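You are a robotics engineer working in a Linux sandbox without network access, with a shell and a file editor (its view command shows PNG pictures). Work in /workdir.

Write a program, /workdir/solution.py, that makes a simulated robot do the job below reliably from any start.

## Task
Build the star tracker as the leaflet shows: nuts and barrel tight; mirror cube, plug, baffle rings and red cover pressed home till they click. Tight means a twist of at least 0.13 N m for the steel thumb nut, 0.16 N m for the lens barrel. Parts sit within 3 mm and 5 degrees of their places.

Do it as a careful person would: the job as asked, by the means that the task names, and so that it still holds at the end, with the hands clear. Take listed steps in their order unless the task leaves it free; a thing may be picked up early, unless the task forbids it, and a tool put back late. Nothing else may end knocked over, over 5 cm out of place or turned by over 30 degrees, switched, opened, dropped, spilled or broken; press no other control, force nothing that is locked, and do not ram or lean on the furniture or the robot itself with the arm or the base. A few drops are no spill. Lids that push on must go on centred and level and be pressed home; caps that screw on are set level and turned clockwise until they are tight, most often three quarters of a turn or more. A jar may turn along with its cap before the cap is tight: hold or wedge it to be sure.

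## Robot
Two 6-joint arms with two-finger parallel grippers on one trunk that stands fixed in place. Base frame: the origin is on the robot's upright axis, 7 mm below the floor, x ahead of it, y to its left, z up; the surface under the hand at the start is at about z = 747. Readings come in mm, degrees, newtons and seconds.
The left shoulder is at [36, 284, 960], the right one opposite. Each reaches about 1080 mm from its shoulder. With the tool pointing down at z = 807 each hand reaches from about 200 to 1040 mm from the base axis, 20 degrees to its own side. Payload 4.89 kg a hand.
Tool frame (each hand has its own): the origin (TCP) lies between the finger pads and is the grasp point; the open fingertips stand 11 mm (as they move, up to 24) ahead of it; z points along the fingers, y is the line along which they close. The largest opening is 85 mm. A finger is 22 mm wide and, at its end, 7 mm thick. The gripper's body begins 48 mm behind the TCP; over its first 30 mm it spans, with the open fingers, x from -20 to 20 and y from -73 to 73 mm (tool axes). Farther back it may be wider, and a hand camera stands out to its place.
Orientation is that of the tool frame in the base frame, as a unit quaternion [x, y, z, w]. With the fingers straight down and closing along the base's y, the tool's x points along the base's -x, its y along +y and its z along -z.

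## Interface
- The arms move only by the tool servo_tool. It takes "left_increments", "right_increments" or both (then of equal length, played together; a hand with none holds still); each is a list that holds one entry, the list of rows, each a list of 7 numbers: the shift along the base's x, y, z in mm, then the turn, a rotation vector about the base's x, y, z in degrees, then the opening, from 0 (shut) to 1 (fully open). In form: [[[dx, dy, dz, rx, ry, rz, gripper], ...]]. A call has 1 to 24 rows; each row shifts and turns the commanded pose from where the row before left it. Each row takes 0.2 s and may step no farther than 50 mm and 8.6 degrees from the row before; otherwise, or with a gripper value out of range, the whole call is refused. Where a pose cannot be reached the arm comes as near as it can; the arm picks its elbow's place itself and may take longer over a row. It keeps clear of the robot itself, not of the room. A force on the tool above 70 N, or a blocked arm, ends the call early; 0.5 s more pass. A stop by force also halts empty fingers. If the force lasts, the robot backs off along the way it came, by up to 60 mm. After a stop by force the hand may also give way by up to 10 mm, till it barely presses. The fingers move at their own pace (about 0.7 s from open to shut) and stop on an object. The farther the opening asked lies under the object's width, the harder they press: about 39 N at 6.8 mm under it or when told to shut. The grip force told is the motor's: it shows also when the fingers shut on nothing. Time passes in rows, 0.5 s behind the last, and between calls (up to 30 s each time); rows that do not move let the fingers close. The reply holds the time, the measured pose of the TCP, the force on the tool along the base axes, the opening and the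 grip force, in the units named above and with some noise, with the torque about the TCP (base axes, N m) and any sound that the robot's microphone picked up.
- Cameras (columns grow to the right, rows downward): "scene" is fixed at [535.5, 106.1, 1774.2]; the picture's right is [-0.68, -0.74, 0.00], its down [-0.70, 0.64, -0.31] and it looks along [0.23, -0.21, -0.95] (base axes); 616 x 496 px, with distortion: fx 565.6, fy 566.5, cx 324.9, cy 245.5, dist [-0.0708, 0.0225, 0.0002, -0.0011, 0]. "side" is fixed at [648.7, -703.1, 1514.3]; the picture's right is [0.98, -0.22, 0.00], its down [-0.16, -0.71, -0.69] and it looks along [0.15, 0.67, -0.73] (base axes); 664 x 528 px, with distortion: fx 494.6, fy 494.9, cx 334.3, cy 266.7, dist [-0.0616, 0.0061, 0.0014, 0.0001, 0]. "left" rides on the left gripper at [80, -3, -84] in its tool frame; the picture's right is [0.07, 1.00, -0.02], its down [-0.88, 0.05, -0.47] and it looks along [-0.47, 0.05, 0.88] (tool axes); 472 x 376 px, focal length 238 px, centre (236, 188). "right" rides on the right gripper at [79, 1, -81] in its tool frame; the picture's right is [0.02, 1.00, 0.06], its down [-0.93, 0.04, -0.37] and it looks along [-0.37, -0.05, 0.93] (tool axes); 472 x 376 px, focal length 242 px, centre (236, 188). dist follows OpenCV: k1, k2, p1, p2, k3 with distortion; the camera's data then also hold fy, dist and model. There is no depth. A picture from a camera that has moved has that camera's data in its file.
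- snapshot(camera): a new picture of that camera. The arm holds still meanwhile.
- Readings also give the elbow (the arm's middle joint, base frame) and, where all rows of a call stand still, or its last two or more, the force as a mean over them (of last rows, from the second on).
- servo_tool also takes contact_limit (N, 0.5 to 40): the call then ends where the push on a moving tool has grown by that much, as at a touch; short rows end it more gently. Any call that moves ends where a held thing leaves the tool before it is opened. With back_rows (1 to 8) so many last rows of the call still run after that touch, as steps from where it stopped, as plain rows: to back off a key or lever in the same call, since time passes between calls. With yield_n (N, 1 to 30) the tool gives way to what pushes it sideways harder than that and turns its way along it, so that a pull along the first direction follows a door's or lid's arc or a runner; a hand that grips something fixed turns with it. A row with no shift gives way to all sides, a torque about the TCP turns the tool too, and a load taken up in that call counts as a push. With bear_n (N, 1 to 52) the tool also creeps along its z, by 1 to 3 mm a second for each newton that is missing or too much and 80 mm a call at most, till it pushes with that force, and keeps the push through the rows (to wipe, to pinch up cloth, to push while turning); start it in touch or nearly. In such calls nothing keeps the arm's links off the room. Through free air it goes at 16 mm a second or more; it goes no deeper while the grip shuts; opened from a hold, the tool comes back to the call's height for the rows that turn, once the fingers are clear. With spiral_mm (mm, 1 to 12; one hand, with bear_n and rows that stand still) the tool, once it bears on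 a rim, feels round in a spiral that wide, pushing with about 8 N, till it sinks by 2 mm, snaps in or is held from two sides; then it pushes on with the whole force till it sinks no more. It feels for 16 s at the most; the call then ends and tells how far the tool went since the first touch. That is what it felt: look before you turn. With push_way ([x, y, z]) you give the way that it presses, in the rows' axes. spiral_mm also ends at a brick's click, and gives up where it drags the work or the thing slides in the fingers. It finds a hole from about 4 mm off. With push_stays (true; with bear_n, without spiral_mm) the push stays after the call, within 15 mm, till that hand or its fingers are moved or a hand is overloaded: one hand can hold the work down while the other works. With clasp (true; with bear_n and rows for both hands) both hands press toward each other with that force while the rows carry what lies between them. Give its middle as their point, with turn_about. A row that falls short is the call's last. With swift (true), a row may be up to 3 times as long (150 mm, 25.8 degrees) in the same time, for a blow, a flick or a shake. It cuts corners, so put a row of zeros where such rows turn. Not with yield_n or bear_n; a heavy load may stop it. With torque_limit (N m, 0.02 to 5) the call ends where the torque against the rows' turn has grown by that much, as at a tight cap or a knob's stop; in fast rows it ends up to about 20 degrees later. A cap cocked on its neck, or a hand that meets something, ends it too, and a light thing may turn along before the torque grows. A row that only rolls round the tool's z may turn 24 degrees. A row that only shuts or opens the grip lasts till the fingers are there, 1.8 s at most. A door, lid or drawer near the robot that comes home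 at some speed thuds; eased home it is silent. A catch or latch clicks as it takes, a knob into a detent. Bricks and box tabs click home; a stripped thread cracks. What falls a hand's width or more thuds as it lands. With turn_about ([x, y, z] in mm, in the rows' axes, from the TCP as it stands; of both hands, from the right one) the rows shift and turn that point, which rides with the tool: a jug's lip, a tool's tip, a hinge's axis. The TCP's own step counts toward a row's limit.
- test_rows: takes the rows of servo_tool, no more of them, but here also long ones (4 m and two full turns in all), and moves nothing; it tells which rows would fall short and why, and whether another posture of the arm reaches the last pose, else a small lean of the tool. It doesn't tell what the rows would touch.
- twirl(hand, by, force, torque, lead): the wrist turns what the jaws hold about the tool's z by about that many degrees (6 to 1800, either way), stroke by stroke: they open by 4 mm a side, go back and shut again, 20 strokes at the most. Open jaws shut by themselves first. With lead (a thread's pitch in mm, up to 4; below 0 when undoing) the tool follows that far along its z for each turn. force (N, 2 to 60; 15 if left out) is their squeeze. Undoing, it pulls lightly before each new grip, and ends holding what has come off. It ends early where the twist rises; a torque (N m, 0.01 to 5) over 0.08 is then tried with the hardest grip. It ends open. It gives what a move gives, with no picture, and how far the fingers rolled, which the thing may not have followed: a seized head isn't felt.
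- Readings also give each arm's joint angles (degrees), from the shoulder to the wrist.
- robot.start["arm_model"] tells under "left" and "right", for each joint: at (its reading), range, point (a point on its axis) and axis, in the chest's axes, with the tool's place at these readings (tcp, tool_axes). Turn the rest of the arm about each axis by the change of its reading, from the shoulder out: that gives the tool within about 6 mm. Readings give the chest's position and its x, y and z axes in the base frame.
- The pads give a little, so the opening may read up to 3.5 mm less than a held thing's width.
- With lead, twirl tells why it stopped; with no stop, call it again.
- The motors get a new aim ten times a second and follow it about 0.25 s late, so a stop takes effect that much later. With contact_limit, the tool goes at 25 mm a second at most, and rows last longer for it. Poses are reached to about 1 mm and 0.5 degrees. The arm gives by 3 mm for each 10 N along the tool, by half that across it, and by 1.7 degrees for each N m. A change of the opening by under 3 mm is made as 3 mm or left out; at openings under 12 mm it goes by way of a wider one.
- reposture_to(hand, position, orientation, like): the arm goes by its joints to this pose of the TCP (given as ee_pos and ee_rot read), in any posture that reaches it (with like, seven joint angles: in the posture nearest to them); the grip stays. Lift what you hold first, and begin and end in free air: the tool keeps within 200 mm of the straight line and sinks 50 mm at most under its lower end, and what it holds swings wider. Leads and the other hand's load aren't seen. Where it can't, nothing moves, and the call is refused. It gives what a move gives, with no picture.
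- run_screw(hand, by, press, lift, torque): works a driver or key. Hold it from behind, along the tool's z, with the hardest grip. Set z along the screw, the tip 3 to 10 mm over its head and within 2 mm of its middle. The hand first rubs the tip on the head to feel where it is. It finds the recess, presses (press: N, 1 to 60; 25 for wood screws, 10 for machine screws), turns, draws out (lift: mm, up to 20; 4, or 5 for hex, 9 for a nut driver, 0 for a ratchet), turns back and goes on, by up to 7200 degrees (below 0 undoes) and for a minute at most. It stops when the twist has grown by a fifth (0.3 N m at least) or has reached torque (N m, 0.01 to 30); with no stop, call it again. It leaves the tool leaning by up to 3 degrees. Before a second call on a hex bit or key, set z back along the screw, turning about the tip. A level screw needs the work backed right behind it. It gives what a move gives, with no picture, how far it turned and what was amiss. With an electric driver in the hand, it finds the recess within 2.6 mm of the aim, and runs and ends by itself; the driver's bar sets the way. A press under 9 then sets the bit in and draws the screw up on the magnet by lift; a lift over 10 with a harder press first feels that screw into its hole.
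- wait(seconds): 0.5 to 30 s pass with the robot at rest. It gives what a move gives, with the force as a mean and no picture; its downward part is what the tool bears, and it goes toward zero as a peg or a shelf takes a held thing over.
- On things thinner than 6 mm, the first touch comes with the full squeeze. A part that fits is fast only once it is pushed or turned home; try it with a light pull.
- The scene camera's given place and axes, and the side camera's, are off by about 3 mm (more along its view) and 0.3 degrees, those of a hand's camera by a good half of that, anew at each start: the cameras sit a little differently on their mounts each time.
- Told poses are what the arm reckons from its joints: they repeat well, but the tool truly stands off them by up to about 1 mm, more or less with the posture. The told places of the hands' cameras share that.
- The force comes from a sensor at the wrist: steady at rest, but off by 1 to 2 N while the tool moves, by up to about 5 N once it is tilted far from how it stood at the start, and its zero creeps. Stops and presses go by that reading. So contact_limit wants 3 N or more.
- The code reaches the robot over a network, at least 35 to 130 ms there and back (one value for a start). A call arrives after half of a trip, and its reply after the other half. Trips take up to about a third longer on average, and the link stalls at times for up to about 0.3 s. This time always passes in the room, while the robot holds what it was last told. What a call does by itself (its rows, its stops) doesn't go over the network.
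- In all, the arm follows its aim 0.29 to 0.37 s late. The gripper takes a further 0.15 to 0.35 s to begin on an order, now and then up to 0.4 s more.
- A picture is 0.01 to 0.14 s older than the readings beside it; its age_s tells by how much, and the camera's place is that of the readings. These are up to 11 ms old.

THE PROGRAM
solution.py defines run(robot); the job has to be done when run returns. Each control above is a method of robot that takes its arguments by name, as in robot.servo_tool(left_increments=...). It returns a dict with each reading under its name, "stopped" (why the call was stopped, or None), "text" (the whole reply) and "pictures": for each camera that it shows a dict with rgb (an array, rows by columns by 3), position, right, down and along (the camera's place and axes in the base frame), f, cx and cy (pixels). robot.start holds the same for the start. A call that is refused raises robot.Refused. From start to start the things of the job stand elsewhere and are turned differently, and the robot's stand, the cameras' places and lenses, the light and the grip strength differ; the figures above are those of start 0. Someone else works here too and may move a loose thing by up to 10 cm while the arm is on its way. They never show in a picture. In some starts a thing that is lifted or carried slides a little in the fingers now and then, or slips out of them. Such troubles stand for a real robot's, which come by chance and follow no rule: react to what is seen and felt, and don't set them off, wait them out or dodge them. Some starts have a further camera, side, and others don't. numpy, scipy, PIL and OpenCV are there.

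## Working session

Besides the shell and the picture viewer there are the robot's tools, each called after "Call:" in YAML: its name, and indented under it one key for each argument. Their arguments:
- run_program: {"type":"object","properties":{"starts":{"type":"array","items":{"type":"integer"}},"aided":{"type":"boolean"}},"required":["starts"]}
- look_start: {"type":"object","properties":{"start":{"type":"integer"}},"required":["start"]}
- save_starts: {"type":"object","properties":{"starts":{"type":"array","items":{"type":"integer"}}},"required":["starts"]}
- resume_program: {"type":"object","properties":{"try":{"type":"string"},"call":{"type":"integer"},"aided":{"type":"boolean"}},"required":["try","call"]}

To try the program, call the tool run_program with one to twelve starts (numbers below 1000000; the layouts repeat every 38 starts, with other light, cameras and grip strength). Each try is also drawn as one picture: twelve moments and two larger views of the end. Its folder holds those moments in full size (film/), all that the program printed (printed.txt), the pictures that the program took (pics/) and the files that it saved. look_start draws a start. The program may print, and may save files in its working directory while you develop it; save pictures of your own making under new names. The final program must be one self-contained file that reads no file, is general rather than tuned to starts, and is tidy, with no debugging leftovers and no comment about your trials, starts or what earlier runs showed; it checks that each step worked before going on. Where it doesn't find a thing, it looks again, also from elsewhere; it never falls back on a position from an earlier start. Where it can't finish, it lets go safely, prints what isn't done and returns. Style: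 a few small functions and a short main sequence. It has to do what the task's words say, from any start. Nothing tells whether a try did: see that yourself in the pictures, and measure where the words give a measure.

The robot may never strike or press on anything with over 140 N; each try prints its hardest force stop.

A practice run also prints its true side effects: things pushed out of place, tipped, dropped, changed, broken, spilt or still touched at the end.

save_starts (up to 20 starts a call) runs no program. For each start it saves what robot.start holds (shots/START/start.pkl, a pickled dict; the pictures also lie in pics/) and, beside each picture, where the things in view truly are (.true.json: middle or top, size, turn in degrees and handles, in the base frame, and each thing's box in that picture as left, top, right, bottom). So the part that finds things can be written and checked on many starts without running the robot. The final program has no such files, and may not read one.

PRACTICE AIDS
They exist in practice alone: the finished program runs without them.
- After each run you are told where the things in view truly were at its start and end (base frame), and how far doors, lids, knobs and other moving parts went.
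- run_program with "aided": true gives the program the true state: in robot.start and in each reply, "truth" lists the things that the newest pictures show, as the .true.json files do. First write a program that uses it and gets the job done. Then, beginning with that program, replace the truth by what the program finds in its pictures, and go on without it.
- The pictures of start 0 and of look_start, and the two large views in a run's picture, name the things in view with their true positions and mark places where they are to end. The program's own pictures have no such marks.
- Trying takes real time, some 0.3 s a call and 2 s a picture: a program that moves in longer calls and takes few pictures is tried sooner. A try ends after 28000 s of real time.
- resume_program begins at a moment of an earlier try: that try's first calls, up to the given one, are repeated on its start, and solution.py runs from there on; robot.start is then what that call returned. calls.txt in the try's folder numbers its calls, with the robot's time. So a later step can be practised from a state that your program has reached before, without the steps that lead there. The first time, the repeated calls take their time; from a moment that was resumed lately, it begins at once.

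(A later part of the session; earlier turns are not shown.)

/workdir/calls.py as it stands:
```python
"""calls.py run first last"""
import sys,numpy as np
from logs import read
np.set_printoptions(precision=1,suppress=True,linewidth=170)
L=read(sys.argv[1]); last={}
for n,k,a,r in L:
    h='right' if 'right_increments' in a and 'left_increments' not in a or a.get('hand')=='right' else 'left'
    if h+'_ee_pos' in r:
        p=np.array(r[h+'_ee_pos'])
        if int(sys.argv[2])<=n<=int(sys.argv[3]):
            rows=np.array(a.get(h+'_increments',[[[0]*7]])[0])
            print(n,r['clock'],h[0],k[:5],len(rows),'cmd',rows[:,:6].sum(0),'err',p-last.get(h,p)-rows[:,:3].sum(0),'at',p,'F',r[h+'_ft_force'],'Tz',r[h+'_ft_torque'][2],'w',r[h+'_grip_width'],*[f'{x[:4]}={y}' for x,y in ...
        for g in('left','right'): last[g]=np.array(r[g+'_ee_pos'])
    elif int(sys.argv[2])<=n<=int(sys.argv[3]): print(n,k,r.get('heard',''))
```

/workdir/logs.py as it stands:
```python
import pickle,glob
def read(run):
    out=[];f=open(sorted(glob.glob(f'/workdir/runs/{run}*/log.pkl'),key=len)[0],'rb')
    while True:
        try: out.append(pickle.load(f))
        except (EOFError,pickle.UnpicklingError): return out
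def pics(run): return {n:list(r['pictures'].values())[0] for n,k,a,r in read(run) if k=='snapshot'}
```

```bash
cd /workdir && wc -l src/*.py && python3 calls.py 032_start169 350 366
```

```text
  190 src/a_motion.py
  264 src/b_models.py
  352 src/c_vision.py
  265 src/d_bench.py
  323 src/e_handling.py
  267 src/f_fitting.py
 1661 total
350 snapshot 
351 783.5 l servo 15 cmd [  0.1  -0.4   0.1   0.1  -0.3 -79.8] err [-0.2  0.  -0.1] at [782.3 -78.2 842.2] F [-0.5, 0.4, -0.3] Tz -0.01 w 84.7  
352 snapshot 
353 798.3 l servo 11 cmd [  0.4  -5.6 -23.9  10.8 -14.2 -34.3] err [0.4 0.5 0.2] at [783.1 -83.3 818.5] F [0.2, 0.6, -1.0] Tz -0.04 w 80.8  
354 800.0 l servo 1 cmd [ -0.4  -0.5 -14.3  -0.1  -0.2   0.3] err [ 0.2 -0.3  0.3] at [782.9 -84.1 804.5] F [-0.1, 0.5, -0.6] Tz -0.04 w 47.9  
355 801.0 l servo 1 cmd [ -0.2   0.3 -12.3  -0.    0.2  -0.1] err [ 0.1  0.3 -0.5] at [782.8 -83.5 791.7] F [0.2, 0.9, -0.3] Tz -0.05 w 47.9  
356 802.5 l servo 4 cmd [ -0.1  -0.3 -15.4   0.    0.   -0. ] err [ 0.1 -0.   0.3] at [782.8 -83.8 776.6] F [-0.3, 0.8, -0.3] Tz -0.06 w 47.9 cont=5  
357 804.8 l servo 1 cmd [0. 0. 0. 0. 0. 0.] err [0.  0.  0.2] at [782.8 -83.8 776.8] F [-0.3, 0.7, -0.4] Tz -0.04 w 35.7  
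358 806.2 l servo 3 cmd [ 0.  0. 20. -0. -0.  0.] err [0.  0.  0.3] at [782.8 -83.8 797.1] F [-0.3, 0.4, -1.1] Tz -0.06 w 35.7  
359 808.8 l servo 9 cmd [ 36.9 -49.4  -5.4  -5.9   3.9   0. ] err [-0.1  1.4 36.2] at [ 819.6 -131.8  827.9] F [-9.8, 12.7, 56.5] Tz 0.16 w 34.6  
360 809.8 l servo 1 cmd [0. 0. 0. 0. 0. 0.] err [ 0.2 -0.1  0. ] at [ 819.8 -131.9  827.9] F [-8.9, 11.9, 56.2] Tz 0.12 w 34.6  
361 811.2 l servo 6 cmd [ -0.1  -1.3 -36.2  -0.8   1.2  -0.4] err [ 0.4  1.  36.3] at [ 820.1 -132.2  828. ] F [-3.8, 2.3, 6.5] Tz 0.01 w 34.6 stopped in row 4 (left hand): the force on the tool passed i 
362 816.8 l servo 24 cmd [-301.6  555.9   72.   -21.     8.6  144.5] err [ 1.3  0.3 -2.3] at [519.8 424.  897.7] F [-0.4, -0.1, -0.8] Tz -0.02 w 34.6  
363 818.9 l servo 7 cmd [-68.5 126.3 100.   -1.    2.4  33.2] err [0.5 0.5 0.1] at [451.8 550.8 997.8] F [0.2, -0.6, -1.1] Tz -0.02 w 34.6  
364 824.6 r servo 24 cmd [ 333.6  469.1 -158.2   -0.3   -0.   135.6] err [ 0.1  1.3 -0.2] at [783.9 -79.2 842. ] F [-0.3, -0.6, 0.2] Tz -0.01 w 84.7  
365 snapshot 
366 828.5 r servo 15 cmd [ -0.1  -1.3   0.3   0.1  -0.1 -80.1] err [ 0.3 -0.4  0.1] at [784.1 -80.9 842.4] F [-1.2, -0.2, 0.1] Tz 0.0 w 84.7  
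```

```bash
cd /workdir && cat src/a_motion.py src/e_handling.py
```

```text
"""Builds the star tracker with two arms, guided by the hand cameras and by touch."""
from collections import namedtuple
from itertools import product

import cv2
import numpy as np
from scipy import ndimage
from scipy.optimize import linear_sum_assignment
from scipy.spatial.transform import Rotation as Rot

UP = np.array([0.0, 0.0, 1.0])
DOWN = Rot.from_quat([0, 1, 0, 0])
STILL = [0.0] * 6
FULL_OPENING = 85.0
ROUGH_TABLE, ROUGH_SCALE = 742.0, 0.96  # first guesses only; both are measured
SURE = 0.45  # the score from which a close view counts as showing a part
ATTEMPTS = 10
CRUISE = 105.0  # at this height over the table an empty hand clears any loose part
WRIST_ROOM = 95.0  # the wrist stays this far above the TCP, and so off the table
AROUND = np.array([[0, 0, 0], [4, 0, 0], [-4, 0, 0], [0, 4, 0], [0, -4, 0]], float)
WIDE_SPANS = (8, 6, 4, 3, 2, 1.5)  # how many pixels away an edge is looked for, round by round
ANY_ATTITUDE = dict(shift=(4, 4, 4), tilt=(12, 12, 12), spans=(8, *WIDE_SPANS))
CAMERA_PLAY = (1.7, 1.7, 2.5, 0.003, 0.003, 0.003)  # mm and radians by which a hand's camera may sit off
SNUG, TIGHT = 0.1, 0.21  # twists in N m at which the quick and the slow strokes end
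# Forces that are tried in turn until a part clicks: while gripping it, with the fingertips on it, and for the plug.
GRIP_PRESSES, TIP_PRESSES, PLUG_PRESSES = (18, 27, 36, 45), (27, 36, 45, 52), (8, 16, 25, 33, 40, 46, 52, 52)
GIVE = 0.45  # mm by which the commanded pose runs ahead of the tool for each newton of a press
CREEP = 0.08  # the share of that by which an arm that presses down creeps outward


class Trouble(Exception):
    """A step did not work."""


def wrap(angle, period=360.0):
    return (angle + period / 2) % period - period / 2


def turn(yaw):
    return Rot.from_euler("z", yaw, degrees=True)


def heading(yaw):
    return np.array([np.cos(np.radians(yaw)), np.sin(np.radians(yaw)), 0.0])


def unit(vector):
    return vector / (np.linalg.norm(vector) + 1e-9)


def slant(way):
    """The angle between a unit vector and the upright."""
    return float(np.degrees(np.arccos(np.clip(way[2], -1, 1))))


def swing(a, b):
    """The angle between two orientations."""
    return float(np.degrees((a * b.inv()).magnitude()))


def level_distance(a, b):
    return np.linalg.norm((a - b)[..., :2], axis=-1)


def tool(yaw, pitch=0.0):
    """Fingers down and camera behind the heading `yaw`; pitch swings the fingers forward."""
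    return turn(yaw) * Rot.from_euler("y", -pitch, degrees=True) * DOWN


def tip_lead(opening):
    """How far the fingertips stand ahead of the TCP."""
    return float(np.interp(opening, [0, 17, 34, 51, 68, 85], [23.8, 24.1, 23.0, 20.9, 16.7, 11.0]))


class Arm:
    """One arm, moved by absolute poses."""

    def __init__(self, robot, name):
        self.robot, self.name, self.reply = robot, name, robot.start
        model = robot.start["arm_model"][name]
        joints = np.array(model["point"] + [model["tcp"]])
        self.shoulder = joints[0] + robot.start["chest position"]
        across = np.array(model["axis"][1])
        self.side_step = (joints[5] - joints[0]) @ across
        self.wrist, self.hand = np.abs(np.array(model["axis"][5:]) @ (joints[7] - joints[5]))
        links = np.diff(joints[2:5], axis=0)
        self.length = np.linalg.norm(links - np.outer(links @ across, across), axis=1).sum()
        self.opening, self.strain, self.clicks = FULL_OPENING, np.zeros(3), 0

    pos = property(lambda self: np.array(self.reply[self.name + "_ee_pos"]))
    rot = property(lambda self: Rot.from_quat(self.reply[self.name + "_ee_rot"]))
    force = property(lambda self: np.array(self.reply[self.name + "_ft_force"]))
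    torque = property(lambda self: np.array(self.reply[self.name + "_ft_torque"]))
    outward = property(lambda self: heading(self.posture(self.pos, self.rot)[1]))
    yaw = property(lambda self: self.lean_and_yaw(self.pos, self.rot)[3])
    width = property(lambda self: self.reply[self.name + "_grip_width"])

    def posture(self, pos, rot):
        """The arm's spare reach (mm), its bearing and the wrist's roll (degrees) at a pose."""
        x, _, z = rot.as_matrix().T
        wrist = pos - self.hand * z - self.shoulder
        bearing = np.degrees(np.arctan2(wrist[1], wrist[0])
                             - np.arcsin(self.side_step / np.hypot(*wrist[:2])))
        ahead = np.cross(z, heading(bearing + 90))
        ahead /= np.linalg.norm(ahead)
        end = wrist - self.wrist * ahead
        roll = np.degrees(np.arctan2(np.cross(ahead, x) @ z, -ahead @ x))
        spare = self.length - np.hypot(end @ heading(bearing), end[2])
        return spare if (end + self.shoulder - pos)[2] > WRIST_ROOM else -np.inf, bearing, roll

    def reaches(self, pos, rot, spare=8.0):
        room, _, roll = self.posture(np.asarray(pos, float), rot)
        return room >= spare and abs(roll) < 168

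    def highest(self, spot, rot, least, most):
        """The highest place over a spot, between two heights, that the tool reaches."""
        places = (np.r_[spot[:2], z] for z in np.arange(most, least, -10))
        return next((pos for pos in places if self.reaches(pos, rot, 4)), np.r_[spot[:2], least])

    def lean_and_yaw(self, pos, rot):
        """Splits an orientation into a lean and a yaw within the wrist's range."""
        lean = Rot.align_vectors([rot.apply(UP)], [-UP])[0]
        yaw = (lean.inv() * rot * DOWN.inv()).as_rotvec(degrees=True)[2]
        bearing = self.posture(pos, rot)[1]
        return np.r_[lean.as_rotvec(degrees=True), bearing + wrap(yaw - bearing)]

    def poses_between(self, start, end, step, turn_step=8.0):
        """Evenly spaced poses that follow `start` and lead to `end`."""
        first, last = (np.r_[pos, self.lean_and_yaw(pos, rot)] for pos, rot in (start, end))
        change = last - first
        count = int(max(np.linalg.norm(change[:3]) / step, (np.linalg.norm(change[3:6]) + abs(change[6])) / turn_step))
        return [(way[:3], Rot.from_rotvec(way[3:6], degrees=True) * tool(way[6]))
                for way in np.linspace(first, last, count + 2)[1:]]

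    def rows_through(self, goals, step):
        poses = [(self.pos, self.rot)]
        for goal in goals:
            poses += self.poses_between(poses[-1], goal, step, 8.3)
        return [[*(pos - start), *(rot * before.inv()).as_rotvec(degrees=True)]
                for (start, before), (pos, rot) in zip(poses, poses[1:])]

    def play(self, rows, **options):
        """Plays rows at the present opening; gives the reason if they were stopped."""
        if np.any(rows) and self.strain.any():
            rows, self.strain = [[*-self.strain, 0, 0, 0]] + rows, np.zeros(3)
        rows = [[float(v) for v in row] + [min(1.0, self.opening / FULL_OPENING)] for row in rows]
        for i in range(0, len(rows), 24):
            try:
                self.reply = self.robot.servo_tool(**{self.name + "_increments": [rows[i:i + 24]]}, **options)
            except self.robot.Refused as refusal:
                raise Trouble(f"a move was refused: {refusal}") from None
            heard = str(self.reply.get("heard"))
            self.clicks += heard.count("snap") + heard.count("click") - heard.count("pop")  # a pop undoes a click
            if self.reply["stopped"] or "out of reach" in self.reply["text"]:
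                break
        return self.reply["stopped"]

    def follow(self, goals, step=40.0):
        stopped = self.play(self.rows_through(goals, step))
        if stopped or np.linalg.norm(self.pos - goals[-1][0]) > 15:
            raise Trouble(f"the {self.name} arm fell short: {stopped or 'out of reach'}")

    def move(self, pos, rot=None, step=40.0):
        self.follow([(pos, self.rot if rot is None else rot)], step)

    def touch(self, shift, limit=4.0, step=3.0):
        """Goes gently until the tool meets something; tells whether it did."""
        return bool(self.play(self.rows_through([(self.pos + shift, self.rot)], step), contact_limit=limit))

    def press(self, force, way=None, shift=np.zeros(3), **options):
        """Pushes with a force, straight down or along `way`, and keeps pushing until the next move."""
        way, self.strain = unit(-UP - CREEP * self.outward) if way is None else way, np.zeros(3)
        rows = [[*shift, 0, 0, 0]] + [STILL] * 5
        relaxed = self.play(rows, bear_n=force, push_way=[float(v) for v in way], **options)
        self.strain = (0 if relaxed or options else GIVE * force) * way

    def relax(self):
        """Takes back what is left of a press."""
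        strain, self.strain = self.strain, np.zeros(3)
        if strain.any():
            self.play([[*-strain, 0, 0, 0]])

    def roll(self, angle, rate, **options):
        """Turns the upright tool anticlockwise, at most `rate` degrees a row."""
        count = int(abs(angle) / rate) + 1
        return self.play([[0, 0, 0, 0, 0, angle / count]] * count, **options)

    def jaws(self, opening):
        self.opening = float(opening)
        self.play([STILL])


# ---------------------------------------------------------------- picking up and setting down

Grasp = namedtuple("Grasp", "cost hand pos rot width opening ready")
HOVER = 42.0
# Pitches of the tool in a part's frame: to stand it up from its side, to shift it so, to tip it off its head.
SIDEWAYS, ACROSS, BACKWARDS = -60, -90, -145
PITCHES = (0, -12, 12, -22, 22, -32, 32, -42, SIDEWAYS, ACROSS, BACKWARDS)


def grip_pose(body, grip, yaw, pitch):
    """The tool's pose for a grip; a pitched finger takes the part with its lower corner."""
    rot, angle = body.rot * tool(yaw - body.yaw, pitch), np.radians(pitch)
    contact = body.at([grip.x, 0, grip.tip + 5 * abs(np.sin(angle))])
    pad = np.array([0, 0, -2] if pitch in (SIDEWAYS, ACROSS) else [6 * np.sign(np.sin(2 * angle)), 0, 0])
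    return contact - rot.apply(pad + tip_lead(grip.width * body.scale) * UP), rot


def fitters(bench, part):
    """The hands that can fit a part."""
    if part is HOUSING:
        return bench.hands
    over = bench.housing.at(part.seat) + (part.entry + part.grips[0].tip + 50) * UP
    return bench.hands[:1] if part is PLUG else [hand for hand in bench.hands if hand.reaches(over, DOWN, 4)]


def plan_grasp(bench, part):
    """The best way to take a part; `ready` tells whether it can be fitted from that grasp."""
    body, grasps = bench.bodies[part.name], []
    for pitch, hand, grip in product(PITCHES, bench.hands, part.grips):
        ready = pitch == 0 and body.upright and grip is part.grips[0] and hand in fitters(bench, part)
        base = (12 * (not ready) + 12 * (pitch == ACROSS) + abs(pitch) / 10 + max(0, pitch) / 10
                + 2 * (grip is not part.grips[0]) + 2 * hand.resting)
        if any(grasp.cost < base for grasp in grasps):
            continue
        for yaw in bool(grip.period) * body.yaw + grip.yaw + np.arange(0, 360, grip.period or 15):
            (pos, rot), width = grip_pose(body, grip, yaw, pitch), grip.width * body.scale
            sunk = bench.floor(body.middle) + 0.5 - (pos + rot.apply(gripper_points(width)))[:, 2].min()
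            pos, lean = pos + max(0, sunk) * UP, slant(rot.apply(-UP))
            if lean > 45 or sunk > 3 or not hand.reaches(pos, rot) or not hand.reaches(pos + HOVER * UP, rot, 4):
                continue
            spare, _, roll = hand.posture(pos, rot)
            effort = (abs(roll) / 150 + swing(rot, hand.rot) / 170 + max(0, 25 - spare) / 10
                      + lean / 10 + 3 * max(0, sunk) + 30 * abs(rot.apply([0, 1, 0])[2]))
            snags = sum(level_distance(p, pos) < 12 and abs(r.apply([0, 1, 0]) @ rot.apply([0, 1, 0])) > 0.9
                        for p, r in bench.snags)
            for slack in (12, 6):
                room = bench.clearance(pos + rot.apply(gripper_points(width + slack, width)), part.name)
                cost = base + effort + 15 * snags + (12 - slack) / 3 + max(0, 5 - room) + 8 * max(0, 1.5 - room)
                grasps.append(Grasp(cost, hand, pos, rot, width, width + slack, ready))
    if not grasps:
        bench.lose(part, body.pos)
        raise Trouble(f"the {part.name} is out of reach")
    return min(grasps, key=lambda grasp: grasp.cost)


def approach(bench, part):
    """Brings a hand over a part and measures it from there; gives the grasp."""
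    if part.name not in bench.bodies:
        bench.find(part)
    grasp = plan_grasp(bench, part)
    for looks_left in (2, 1, 0):
        hand = grasp.hand
        bench.park(but=hand)
        hand.opening = min(FULL_OPENING, grasp.width + 45)
        bench.travel(hand, grasp.pos + HOVER * UP, grasp.rot)
        if looks_left and bench.bodies[part.name].upright:
            bench.inspect(hand.view(), part)
            grasp = plan_grasp(bench, part)
        if grasp.hand is hand and swing(grasp.rot, hand.rot) < 35:
            break
    return grasp


def seize(bench, part, body, grasp, tolerance=3.0):
    """Lowers the fingers round a part and grips it."""
    hand = grasp.hand
    over = body.skin[:, 2].max() + 6 + tip_lead(0) - grasp.pos[2]
    hand.opening = grasp.opening
    bench.lose(part, body.pos)
    hand.move(grasp.pos + min(HOVER, over + 12) * UP, grasp.rot, 15)
    hand.move(grasp.pos + min(HOVER, over) * UP, grasp.rot, 15)
    hand.touch(grasp.pos - hand.pos, 5, 4)
    bench.snags.append((grasp.pos, grasp.rot))
    if hand.pos[2] > grasp.pos[2] + 2:
        raise Trouble(f"the fingers met something beside the {part.name}")
    hand.jaws(0)
    if abs(hand.width - grasp.width) > tolerance:
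        raise Trouble(f"the fingers missed the {part.name}")
    bench.snags.pop()
    if grasp.ready and not part.shape.period:
        body.rot = turn(hand.yaw)
    hand.part, hand.load, hand.squeezed = part, body.relative_to(hand.pos, hand.rot), hand.width
    if grasp.ready:
        hand.load.pos[1], hand.load.rot = 0, DOWN.inv() * turn(90 * round((180 - hand.load.yaw) / 90))
    return hand


def lift(hand):
    hand.move(hand.pos + 20 * UP, step=8)
    if not hand.has_load():
        raise Trouble(f"the {hand.part.name} slipped out")


def landing_pose(hand, spot, yaw):
    """The tool's pose with its load on a spot: upright, or on its side if it is not held by its top end."""
    if hand.grip_pitch < 75:
        return hand.pose_for(spot, turn(yaw))
    rot = tool(yaw, 90 - hand.grip_pitch)
    load = hand.load.carried(spot, rot)
    return 2 * spot - np.r_[load.middle[:2], load.skin[:, 2].min()], rot


def set_down(bench, hand, spot, yaw):
    part, (pos, rot) = hand.part, landing_pose(hand, spot, yaw)
    bench.travel(hand, pos + 14 * UP, rot)
    hand.touch(-20 * UP)
    if not hand.has_load():
        raise Trouble(f"the {part.name} slipped out")
    bench.bodies[part.name], hand.part = Body(hand.load.shape, spot, turn(yaw), bench.scale), None
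    if hand.held.lean > 30:
        bench.lose(part, spot)
    hand.jaws(hand.width + 12)
    hand.move(hand.pos + 30 * UP, step=15)


def free_spots(bench):
    """Places on the table or on a tray's floor, each with its distance from the nearest thing."""
    spots = bench.map.grid[::6, ::6].reshape(-1, 3)
    spots = spots[(bench.map.read(bench.map.to_edge, spots) > 50) & (bench.map.read(bench.map.to_leaflet, spots) > 90)]
    gaps = [body.gaps(spots)[0].min(axis=0) for body in bench.trays + list(bench.bodies.values())]
    return spots, np.min(gaps + [bench.map.read(bench.map.to_edge, spots)], axis=0)


def can_land(bench, hand, spot, yaw):
    """Whether the load can be set down so, and be gripped anew there by a hand that can fit it."""
    part, (pos, rot) = hand.part, landing_pose(hand, spot, yaw)
    new_rot = tool(yaw * (part is PLUG)) if hand.grip_pitch < 75 else tool(yaw, 90 + SIDEWAYS)
    new_pos = hand.load.carried(pos, rot).at(part.grips[0].tip * UP) - new_rot.apply(tip_lead(hand.width) * UP)
    return (hand.reaches(pos, rot, 20) and hand.reaches(pos + HOVER * UP, rot, 20)
            and any(taker.reaches(new_pos + HOVER * UP, new_rot, 30) and abs(taker.posture(new_pos, new_rot)[2]) < 140
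                    for taker in fitters(bench, part) or [hand])
            and bench.clearance(pos + rot.apply(gripper_points(hand.width + 14))) > 4
            and bench.clearance(new_pos + new_rot.apply(gripper_points(hand.width))) > 8)


def put_aside(bench, hand):
    """Sets the load down at the nearest place that has room for it."""
    spots, room = free_spots(bench)
    need = max(hand.load.shape.radius + 8, hand.part.grips[0].width / 2 + 24)
    order = np.argsort(level_distance(spots, hand.pos) + 20 * np.maximum(0, need + 6 - room))
    yaws = sorted(range(0, 360, 30), key=lambda yaw: swing(landing_pose(hand, hand.pos, yaw)[1], hand.rot))
    for spot, yaw in product(spots[order], yaws):
        spot = np.r_[spot[:2], bench.floor(spot)]
        if can_land(bench, hand, spot, yaw):
            set_down(bench, hand, spot, yaw)
            return spot
    raise Trouble(f"no room to set the {hand.part.name} down")


def fetch(bench, part):
    """Takes a part in the grasp that it is fitted from; gives the hand."""
    for _ in range(4):
        grasp = approach(bench, part)
        hand = seize(bench, part, bench.bodies[part.name], grasp)
        lift(hand)
        if grasp.ready:
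            return hand
        put_aside(bench, hand)
    raise Trouble(f"no upright grasp on the {part.name}")


# ---------------------------------------------------------------- setting up

def backing_pose(housing, gap):
    """Where the right hand's fingertips back the wall opposite the plug."""
    rot = tool(housing.yaw - 90, 25)
    return housing.at([PLUG.seat[0], 28 + gap, 25]) - rot.apply([-11, 0, tip_lead(24)]), rot


def place_merit(bench, body):
    """How well a pose suits the housing: clear all round, and if possible in reach of both hands."""
    outline = body.at(1.03 * body.shape.solids[0].rim(10)[0])
    edge = bench.map.read(bench.map.to_edge, outline).min()
    gap, backing = min(edge, bench.clearance(outline)), backing_pose(body, 8)
    if gap < 2 or not bench.hands[1].reaches(backing[0] + HOVER * UP, backing[1], 25):
        return -np.inf
    plugging = body.at([PLUG.seat[0], -70, 42]), tool(body.yaw + 90)
    room = min(bench.clearance(pos + rot.apply(gripper_points(40))) for pos, rot in (backing, plugging))
    reach = min(hand.posture(body.pos + height * UP, DOWN)[0] for hand, height in zip(bench.hands, (170, 235)))
    return (min(gap, 20) + 0.15 * min(edge, 70) + 0.4 * min(reach, 70) + 30 * (reach > 10) + 2 * min(room, 8)
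            - 0.1 * abs(wrap(body.yaw - 180)))


def work_place(bench):
    """The best pose for the housing with its socket towards the left hand."""
    spots, room = free_spots(bench)
    spots = [np.r_[spot[:2], bench.table] for spot in spots[room > 46]
             if all(level_distance(spot, hand.shoulder) < 1060 for hand in bench.hands)]
    spots = [spot for spot in spots
             if bench.floor(spot) == bench.table and bench.hands[0].reaches(spot + 170 * UP, DOWN, 10)
             and any(hand.reaches(spot + 235 * UP, DOWN, 10) for hand in bench.hands)]
    places = [Body(HOUSING.shape, spot, turn(yaw), bench.scale) for spot, yaw in product(spots, range(135, 226, 15))]
    merit, place = best_offer((place_merit(bench, place), place) for place in places)
    if place is None or merit == -np.inf:
        raise Trouble("no place for the housing that both hands reach")
    return place


def measure_housing(bench, view, body):
    """Fits the housing in a close view while its height is unsure: (support, body)."""
    rises = np.outer((-6, -3, 0, 3, 6), UP)
    _, seen = best_offer(bench.spot(HOUSING.shape, view, body.pos + rise * UP, 35) for rise in range(-24, 33, 8))
    support, seen = best_fit(seen or body, view, rises, shift=(3, 3, 5), spans=WIDE_SPANS)
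    if bench.surveyed:  # it has been carried, and may have slipped and come to lean on something
        spots = level_grid(body.pos, 36, 4, bench.table + 2).reshape(-1, 3)
        offers = [best_fit(guess, view, **ANY_ATTITUDE)
                  for guess in [*search_tumbled(HOUSING.shape, [view], spots, bench.scale, 12), seen]]
        return best_fit(best_offer(offers)[1], view, rises, **ANY_ATTITUDE)
    return support, seen


def sight_housing(bench):
    """Finds the housing from afar and measures it from close by; gives the place it was seen from."""
    for count, table_map in enumerate(bench.overviews()):
        if count == 0 and not bench.surveyed:
            bench.map = table_map
        _, body = best_offer(table_map.find(HOUSING.shape, bench.table, bench.scale))
        if body is None or not bench.is_possible(body):
            continue
        bench.bodies[HOUSING.name], bench.trays = body, bench.trays if bench.surveyed else bench.map.trays(body)
        grasp = plan_grasp(bench, HOUSING)
        bench.park(but=grasp.hand)
        grasp.hand.opening = FULL_OPENING
        bench.travel(grasp.hand, grasp.pos + (1.3 + 0.5 * bench.surveyed) * HOVER * UP, grasp.rot)
        view = grasp.hand.view()
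        support, bench.bodies[HOUSING.name] = measure_housing(bench, view, body)
        if support >= 0.6:
            return view.eye
    raise Trouble("the housing cannot be seen")


def take_housing(bench):
    grasp = plan_grasp(bench, HOUSING)
    bench.park(but=grasp.hand)
    bench.travel(grasp.hand, grasp.pos + HOVER * UP, grasp.rot)
    return seize(bench, HOUSING, bench.housing, grasp._replace(opening=74), tolerance=7)


def gauge_scale(bench, hand, eye):
    """The gripped housing's width gives the parts' scale, and so its distance from the eye and the table's height."""
    bench.scale, body = hand.width / HOUSING.grips[0].width, hand.held
    body = Body(body.shape, eye + (body.pos - eye) * bench.scale / body.scale, body.rot, bench.scale)
    bench.table, hand.load = body.pos[2], body.relative_to(hand.pos, hand.rot)


def map_parts(bench, housing):
    """Corrects the scene camera by the housing's measured place, then finds the trays and the parts."""
    view = bench.map.view
    _, seen = best_offer(search(housing.shape, view, [housing.pos], 40, bench.table, bench.scale, 1.5))
    if seen is None or best_fit(seen, view)[0] < SURE:
        raise Trouble("the housing has been moved")
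    bench.scene_trim[:3] += view.told_axes @ (housing.pos - seen.pos)
    if level_distance(housing.pos, seen.pos) > 16:
        raise Trouble("the housing may have been moved")
    bench.map = TableMap(view, bench.table + 8)
    bench.bodies[HOUSING.name], bench.trays = housing, bench.map.trays(housing)
    bench.survey(bench.map)
    del bench.bodies[HOUSING.name]


def check_housing(bench, view):
    """Measures the housing anew; tells whether the view shows it clearly."""
    def measured(guess):
        return best_fit(guess, view, np.vstack([AROUND, 2.2 * AROUND[1:]]), spans=WIDE_SPANS)

    support, seen = measured(bench.housing)
    if support < 0.65:
        guesses = search(seen.shape, view, [bench.housing.pos], 110, bench.table, bench.scale, 1.6, 3)
        support, seen = best_offer([(support, seen)] + [measured(guess) for _, guess in guesses])
    if support > 0.55:
        bench.bodies[HOUSING.name] = seen
    return support > 0.55


def feel_height(bench, hand):
    """Touches the housing's top to learn the table's height."""
    top = bench.housing.at([0, 0, 40]) + tip_lead(40) * UP
    hand.opening = 39 * bench.scale
    bench.travel(hand, top + 10 * UP, tool(bench.housing.yaw + 180))
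    if not hand.touch(-20 * UP, step=2):
        raise Trouble("the housing is not under the fingers")
    rise = hand.pos[2] - top[2]
    bench.table += rise
    for body in bench.trays + list(bench.bodies.values()):
        body.pos[2] += rise


def calibrate(bench, hand):
    """Looks at the housing from all round to learn how the hand's camera sits."""
    views = bench.look_round(hand, bench.housing.pos, (105, 150, 105, 130))
    if fit(bench.housing, views, trim=CAMERA_PLAY, spans=(12, 10, 8, 6, 5, 4, 3, 2, 2, 1.5)) < 0.65:
        hand.trim[:] = 0
        raise Trouble("the views of the housing disagree")


def set_up(bench):
    """Finds all parts, stands the housing where both hands can work, and calibrates."""
    eye = sight_housing(bench)
    hand = take_housing(bench)
    if not bench.surveyed:
        gauge_scale(bench, hand, eye)
        map_parts(bench, hand.held)
    place = work_place(bench)
    lift(hand)
    set_down(bench, hand, place.pos, place.yaw)
    hand.move(hand.pos + 20 * UP)
    if not check_housing(bench, hand.view()):
        raise Trouble("the housing is not where it was set down")
    feel_height(bench, hand)
    for hand in sorted(bench.hands, key=lambda hand: hand.name == "left"):
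        calibrate(bench, hand)
```

```bash
cd /workdir && cat src/d_bench.py
```

```text
# ---------------------------------------------------------------- the hands and the bench

class Hand(Arm):
    """An arm with its camera and what it holds."""

    def __init__(self, robot, name):
        super().__init__(robot, name)
        self.rest = np.array([450, np.sign(self.shoulder[1]) * 550, 1000.0])
        self.trim = np.zeros(6)
        self.part = self.load = self.squeezed = None

    held = property(lambda self: self.load.carried(self.pos, self.rot))
    grip_pitch = property(lambda self: slant(self.load.rot.apply(-UP)))
    resting = property(lambda self: np.linalg.norm(self.pos - self.rest) < 30)

    def view(self):
        fingers = Body(gripper_shape(self.width), self.pos, self.rot)
        return View(take_picture(self.robot, self.name), self.trim, [fingers])

    def points(self):
        """The undersides of the gripper and its load, in the tool's frame."""
        if self.part is None:
            return np.vstack([gripper_points(self.width), gripper_points(self.opening)])
        return np.vstack([gripper_points(self.width), self.load.skin])

    def pose_for(self, pos, rot):
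        """The tool's pose that gives the load this pose."""
        rot = rot * self.load.rot.inv()
        return pos - rot.apply(self.load.pos), rot

    def has_load(self):
        return self.part is not None and abs(self.width - self.squeezed) < 3


def overlap(a, b):
    """Whether two bodies claim the same room."""
    return max(-one.gaps(other.at(other.shape.solids[0].plan.rim(4)[0] * share))[0].min()
               for one, other in ((a, b), (b, a)) for share in (0.3, 1)) > 5


def spread_out(offers, apart):
    """The places of the offers, best first, but for those too near to a better one."""
    places = []
    for _, body in sorted(offers, key=lambda offer: -offer[0]):
        if all(level_distance(body.pos, place) > apart for place in places):
            places.append(body.pos)
    return places


def lookalikes(part):
    return next((parts for parts in (NUTS, CELLS, RINGS) if part in parts), [part])


class Bench:
    """What is known of the table and of the things on it."""

    def __init__(self, robot):
        self.robot, self.hands = robot, [Hand(robot, "left"), Hand(robot, "right")]
        self.table, self.scale, self.scene_trim = ROUGH_TABLE, ROUGH_SCALE, np.zeros(6)
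        self.map, self.trays, self.bodies, self.surveyed = None, [], {}, False
        self.to_do, self.clues, self.snags = list(STEPS), {}, []
        self.seated = self.fitter = None

    housing = property(lambda self: self.bodies[HOUSING.name])
    clicked = property(lambda self: sum(hand.clicks for hand in self.hands) > 0)

    def floor(self, pos):
        inside = any(Solid.gap_to(tray.shape.solids[0], tray.local(pos)) < 0 for tray in self.trays)
        return self.table + TRAY_FLOOR * inside

    def obstacles(self, near, but=None):
        return self.trays + [body.block() for name, body in self.bodies.items()
                             if name != but and level_distance(body.pos, near) < body.shape.radius + 170]

    def clearance(self, points, but=None):
        """The least distance from the points to anything on the table."""
        lean = 0.5 * np.maximum(0, points[:, 2] - self.table)
        gaps = [np.maximum(beside, 3 * above).min()
                for beside, above in (body.gaps(points) for body in self.obstacles(points[0], but))]
        return min(gaps + [(self.map.read(self.map.to_leaflet, points) + lean).min() - 5])

    def headroom(self, points):
        """How far the points may sink before they are level with something near them."""
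        heights = [above[beside < 16] for beside, above in (body.gaps(points) for body in self.obstacles(points[0]))]
        return np.concatenate(heights + [points[:, 2] - self.table - TRAY_FLOOR]).min()

    def travel(self, hand, pos, rot):
        """Moves a hand to a pose over whatever stands on the way; a load is carried low."""
        way = [(hand.pos, hand.rot)] + hand.poses_between((hand.pos, hand.rot), (pos, rot), 30)
        points, margin = hand.points(), 25 if hand.part is None else 12
        need = ndimage.maximum_filter1d([p[2] + margin - self.headroom(p + r.apply(points)) for p, r in way], 3)
        need = np.minimum(np.maximum.accumulate(need), np.maximum.accumulate(need[::-1])[::-1])
        need = np.maximum(need, min(hand.pos[2], pos[2]))
        cruise = self.table + CRUISE * (hand.part is None and len(way) > 3)
        slope = 20.0 * np.arange(len(way))
        wish = np.maximum(cruise, np.maximum(hand.pos[2] - slope, pos[2] - slope[::-1]))
        way = [(hand.highest(p, r, least, most), r) for (p, r), least, most in zip(way, need, wish)]
        hand.follow(way[:1] + way + way[-1:] + [(pos, rot)])

    def park(self, but=None):
        for hand in self.hands:
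            if hand is not but and not hand.resting:
                self.travel(hand, hand.rest, tool(0))

    def photograph(self, camera="scene"):
        self.park()
        trim = self.scene_trim if camera == "scene" else None
        return TableMap(View(take_picture(self.robot, camera), trim), self.table + 8)

    def overviews(self):
        """Maps of the table by one camera after the other: the fixed ones, then the hands' from high up."""
        yield from (self.photograph(camera) for camera in ("scene", "side") if camera in self.robot.start["pictures"])
        for hand in self.hands:
            self.park(but=hand)
            hand.opening = FULL_OPENING
            self.travel(hand, np.array([600, 0.6 * hand.shoulder[1], self.table + 300]), tool(0))
            yield TableMap(hand.view(), self.table + 8)

    def look_round(self, hand, spot, heights):
        """Views of a spot from four sides, from as near to those heights over it as the hand gets."""
        self.park(but=hand)
        hand.opening, views = FULL_OPENING, []
        bearing = hand.posture(spot, DOWN)[1]
        for side, height in zip((120, 40, -40, -120), heights):
            pos, rot = spot + height * UP, tool(bearing + side)
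            for _ in range(60):
                pos[2] += max(0, 25 - self.headroom(pos + rot.apply(hand.points())))
                pos -= 10 * heading(bearing) * (not hand.reaches(pos, rot))
            self.travel(hand, pos, rot)
            views.append(hand.view())
        return views

    def is_possible(self, body):
        """Whether a loose part could be there: within reach, and not a picture on the leaflet."""
        return (self.map.read(self.map.to_leaflet, body.middle) > 0
                and any(level_distance(body.pos, hand.shoulder) < 1150 for hand in self.hands))

    def sightings(self, table_map, part):
        """What looks like a part on a map, a tray being the likelier place: (score, body)."""
        offers = table_map.find(part.shape, self.table + TRAY_FLOOR, self.scale)
        for _, body in offers:
            body.pos[2] = self.floor(body.pos)
        return [(score * (1 if body.pos[2] > self.table else 0.6), body) for score, body in offers
                if self.is_possible(body)]

    def is_free(self, body):
        return not any(overlap(body, other) for other in self.bodies.values())

    def survey(self, table_map):
        """Shares out the free sightings on a map among the loose parts whose place is not known."""
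        for family in FAMILIES:
            parts = [part for part in family if part in self.to_do and part.name not in self.bodies]
            offers = [[offer for offer in self.sightings(table_map, part) if self.is_free(offer[1])] for part in parts]
            places = spread_out(sum(offers, []), 15)
            table = [[best_offer(offer for offer in row if level_distance(offer[1].pos, place) < 7.5)
                      for place in places] for row in offers]
            scores = np.reshape([score for row in table for score, _ in row], (len(parts), len(places)))
            for i, j in zip(*linear_sum_assignment(np.log(scores + 0.1), maximize=True)):
                if scores[i, j]:
                    self.bodies[parts[i].name] = table[i][j][1]
        self.surveyed = True

    def spot(self, shape, view, near, slack):
        """Looks for a shape in a close view: (score, body)."""
        offers = search(shape, view, [near], slack, near[2], self.scale, 0.6 + shape.radius / 100, 2)
        fits = [(score, *best_fit(body, view)) for score, body in offers]
        return best_offer((np.sqrt(score * support), body) for score, support, body in fits)

    def inspect(self, view, part):
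        """Measures a part and what lies round it from close by."""
        near = self.bodies[part.name].pos
        for tray in self.trays:
            if level_distance(tray.pos, near) < 250:
                fit(tray, [view], (4, 4, 0), (0, 0, 1), spans=(10, 7, 4, 3))
        for name, body in list(self.bodies.items()):
            if name not in (part.name, HOUSING.name) and level_distance(body.pos, near) < body.shape.radius + 55:
                score, found = self.spot(body.shape, view, body.pos, 10)
                if score > SURE:
                    self.bodies[name] = found
        score, found, best = best_offer((*self.spot(other.shape, view, near, 15), other)
                                        for other in lookalikes(part) if other in self.to_do)
        if score < SURE:
            self.lose(part, near)
            raise Trouble(f"the {part.name} is not where it seemed to be")
        if best.shape is not part.shape:
            self.lose(part, self.bodies.get(best.name, found).pos)
            self.bodies[best.name] = found
            raise Trouble(f"the {best.name} was taken for the {part.name}")
        self.bodies[part.name] = found

    def lose(self, part, near):
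        """Forgets where a part lies, but for a place to look for it."""
        self.bodies.pop(part.name, None)
        self.clues[part.shape] = near

    def resting_spots(self, part, near):
        """Where the underside of a part may have come to rest: on the ground, on another thing or in its seat."""
        ground = level_grid(near, 112, 4, self.table).reshape(-1, 3)
        spots = np.vstack([ground + height * UP for height in np.arange(2, 180, 6)])
        borne, free = spots[:, 2] < self.table + 3, True
        for body in self.obstacles(near):
            beside, above = body.gaps(spots)
            borne |= ((beside < 0.7 * part.shape.radius) & (np.abs(above + 4.5) < 7.5)).any(axis=0)
            free &= ((beside > 0) | (above > -12)).all(axis=0)
        return np.vstack([spots[borne & free], self.housing.at(part.seat)])

    def credit(self, part, body, views):
        """Fits a guess at a part's pose to the views; gives how far it can be believed: (score, body)."""
        score = fit(body, views, **ANY_ATTITUDE) * ramp(alignment(body, views), 0, 0.5)
        lowest = min(body.skin, key=lambda point: point[2])
        score -= 0.04 * max(0, self.floor(lowest) - lowest[2] - 1.5)
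        score -= 0.07 * sum(level_distance(pos, body.middle) < 20 for pos, _ in self.snags)
        score -= 0.2 * any(np.linalg.norm(body.middle - self.bodies[other.name].middle) < 7
                           for other in lookalikes(part) if other.name in self.bodies)
        if part in CELLS:
            score *= ramp(colour_match(body, views), 0.05, 0.3)
        built = [self.housing.at(other.seat) for other in lookalikes(part) if other not in self.to_do]
        return score * self.is_possible(body) * all(np.linalg.norm(body.pos - seat) > 5 for seat in built), body

    def examine(self, part, near):
        """Looks from four sides for a part that may lie in any attitude: (score, body)."""
        near = np.r_[near[:2], self.table]
        hand = min(self.hands, key=lambda hand: level_distance(hand.shoulder, near) + 80 * hand.resting)
        views = self.look_round(hand, near, [95] * 4)
        shape, spots = part.shape, self.resting_spots(part, near)
        guesses = list(search_tumbled(shape, views, spots, self.scale, 80 if shape.radius < 30 else 40))
        guesses += [body for view in views[1:3] for _, body in
                    search(shape, view, [near], 112, self.table + 2, self.scale, 0.8 + shape.radius / 80, 3)]
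        score, body = best_offer(self.credit(part, guess, views) for guess in guesses)
        if part is BARREL:
            body = max(body, body.flipped(), key=lambda barrel: knurl_strength(barrel, views))
        elif not shape.period:
            score, body = best_offer([(score, body), self.credit(part, body.flipped(), views)])
        floor = self.floor(body.pos)
        if body.lean < 5 and abs(body.pos[2] - floor) < 2.5:
            body = Body(shape, np.r_[body.pos[:2], floor], turn(body.yaw), self.scale)
        return score, body

    def places_to_look(self, part):
        """Where a part was last, where the overviews show something like it, and the trays."""
        if part.shape in self.clues:
            yield self.clues[part.shape]
        for table_map in self.overviews():
            offers = self.sightings(table_map, part)
            yield from spread_out([(score * (1 + self.is_free(body)), body) for score, body in offers], 80)[:2]
        yield from (tray.pos for tray in self.trays)

    def find(self, part):
        """Looks for a lost part until it is seen clearly, or else wherever it might be."""
        score, body, examined = 0.0, None, []
        for near in self.places_to_look(part):
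            if all(level_distance(near, place) > 25 for place in examined[1:]):
                score, body = best_offer([(score, body), self.examine(part, near)])
                examined.append(near)
            if score > 0.6:
                break
        if score < 0.52:
            raise Trouble(f"the {part.name} cannot be seen")
        self.bodies = {name: other for name, other in self.bodies.items()
                       if name == HOUSING.name or np.linalg.norm(other.middle - body.middle) > 7}
        self.bodies[part.name] = body
        if any(other.name not in self.bodies for other in self.to_do):
            self.survey(self.photograph())
```

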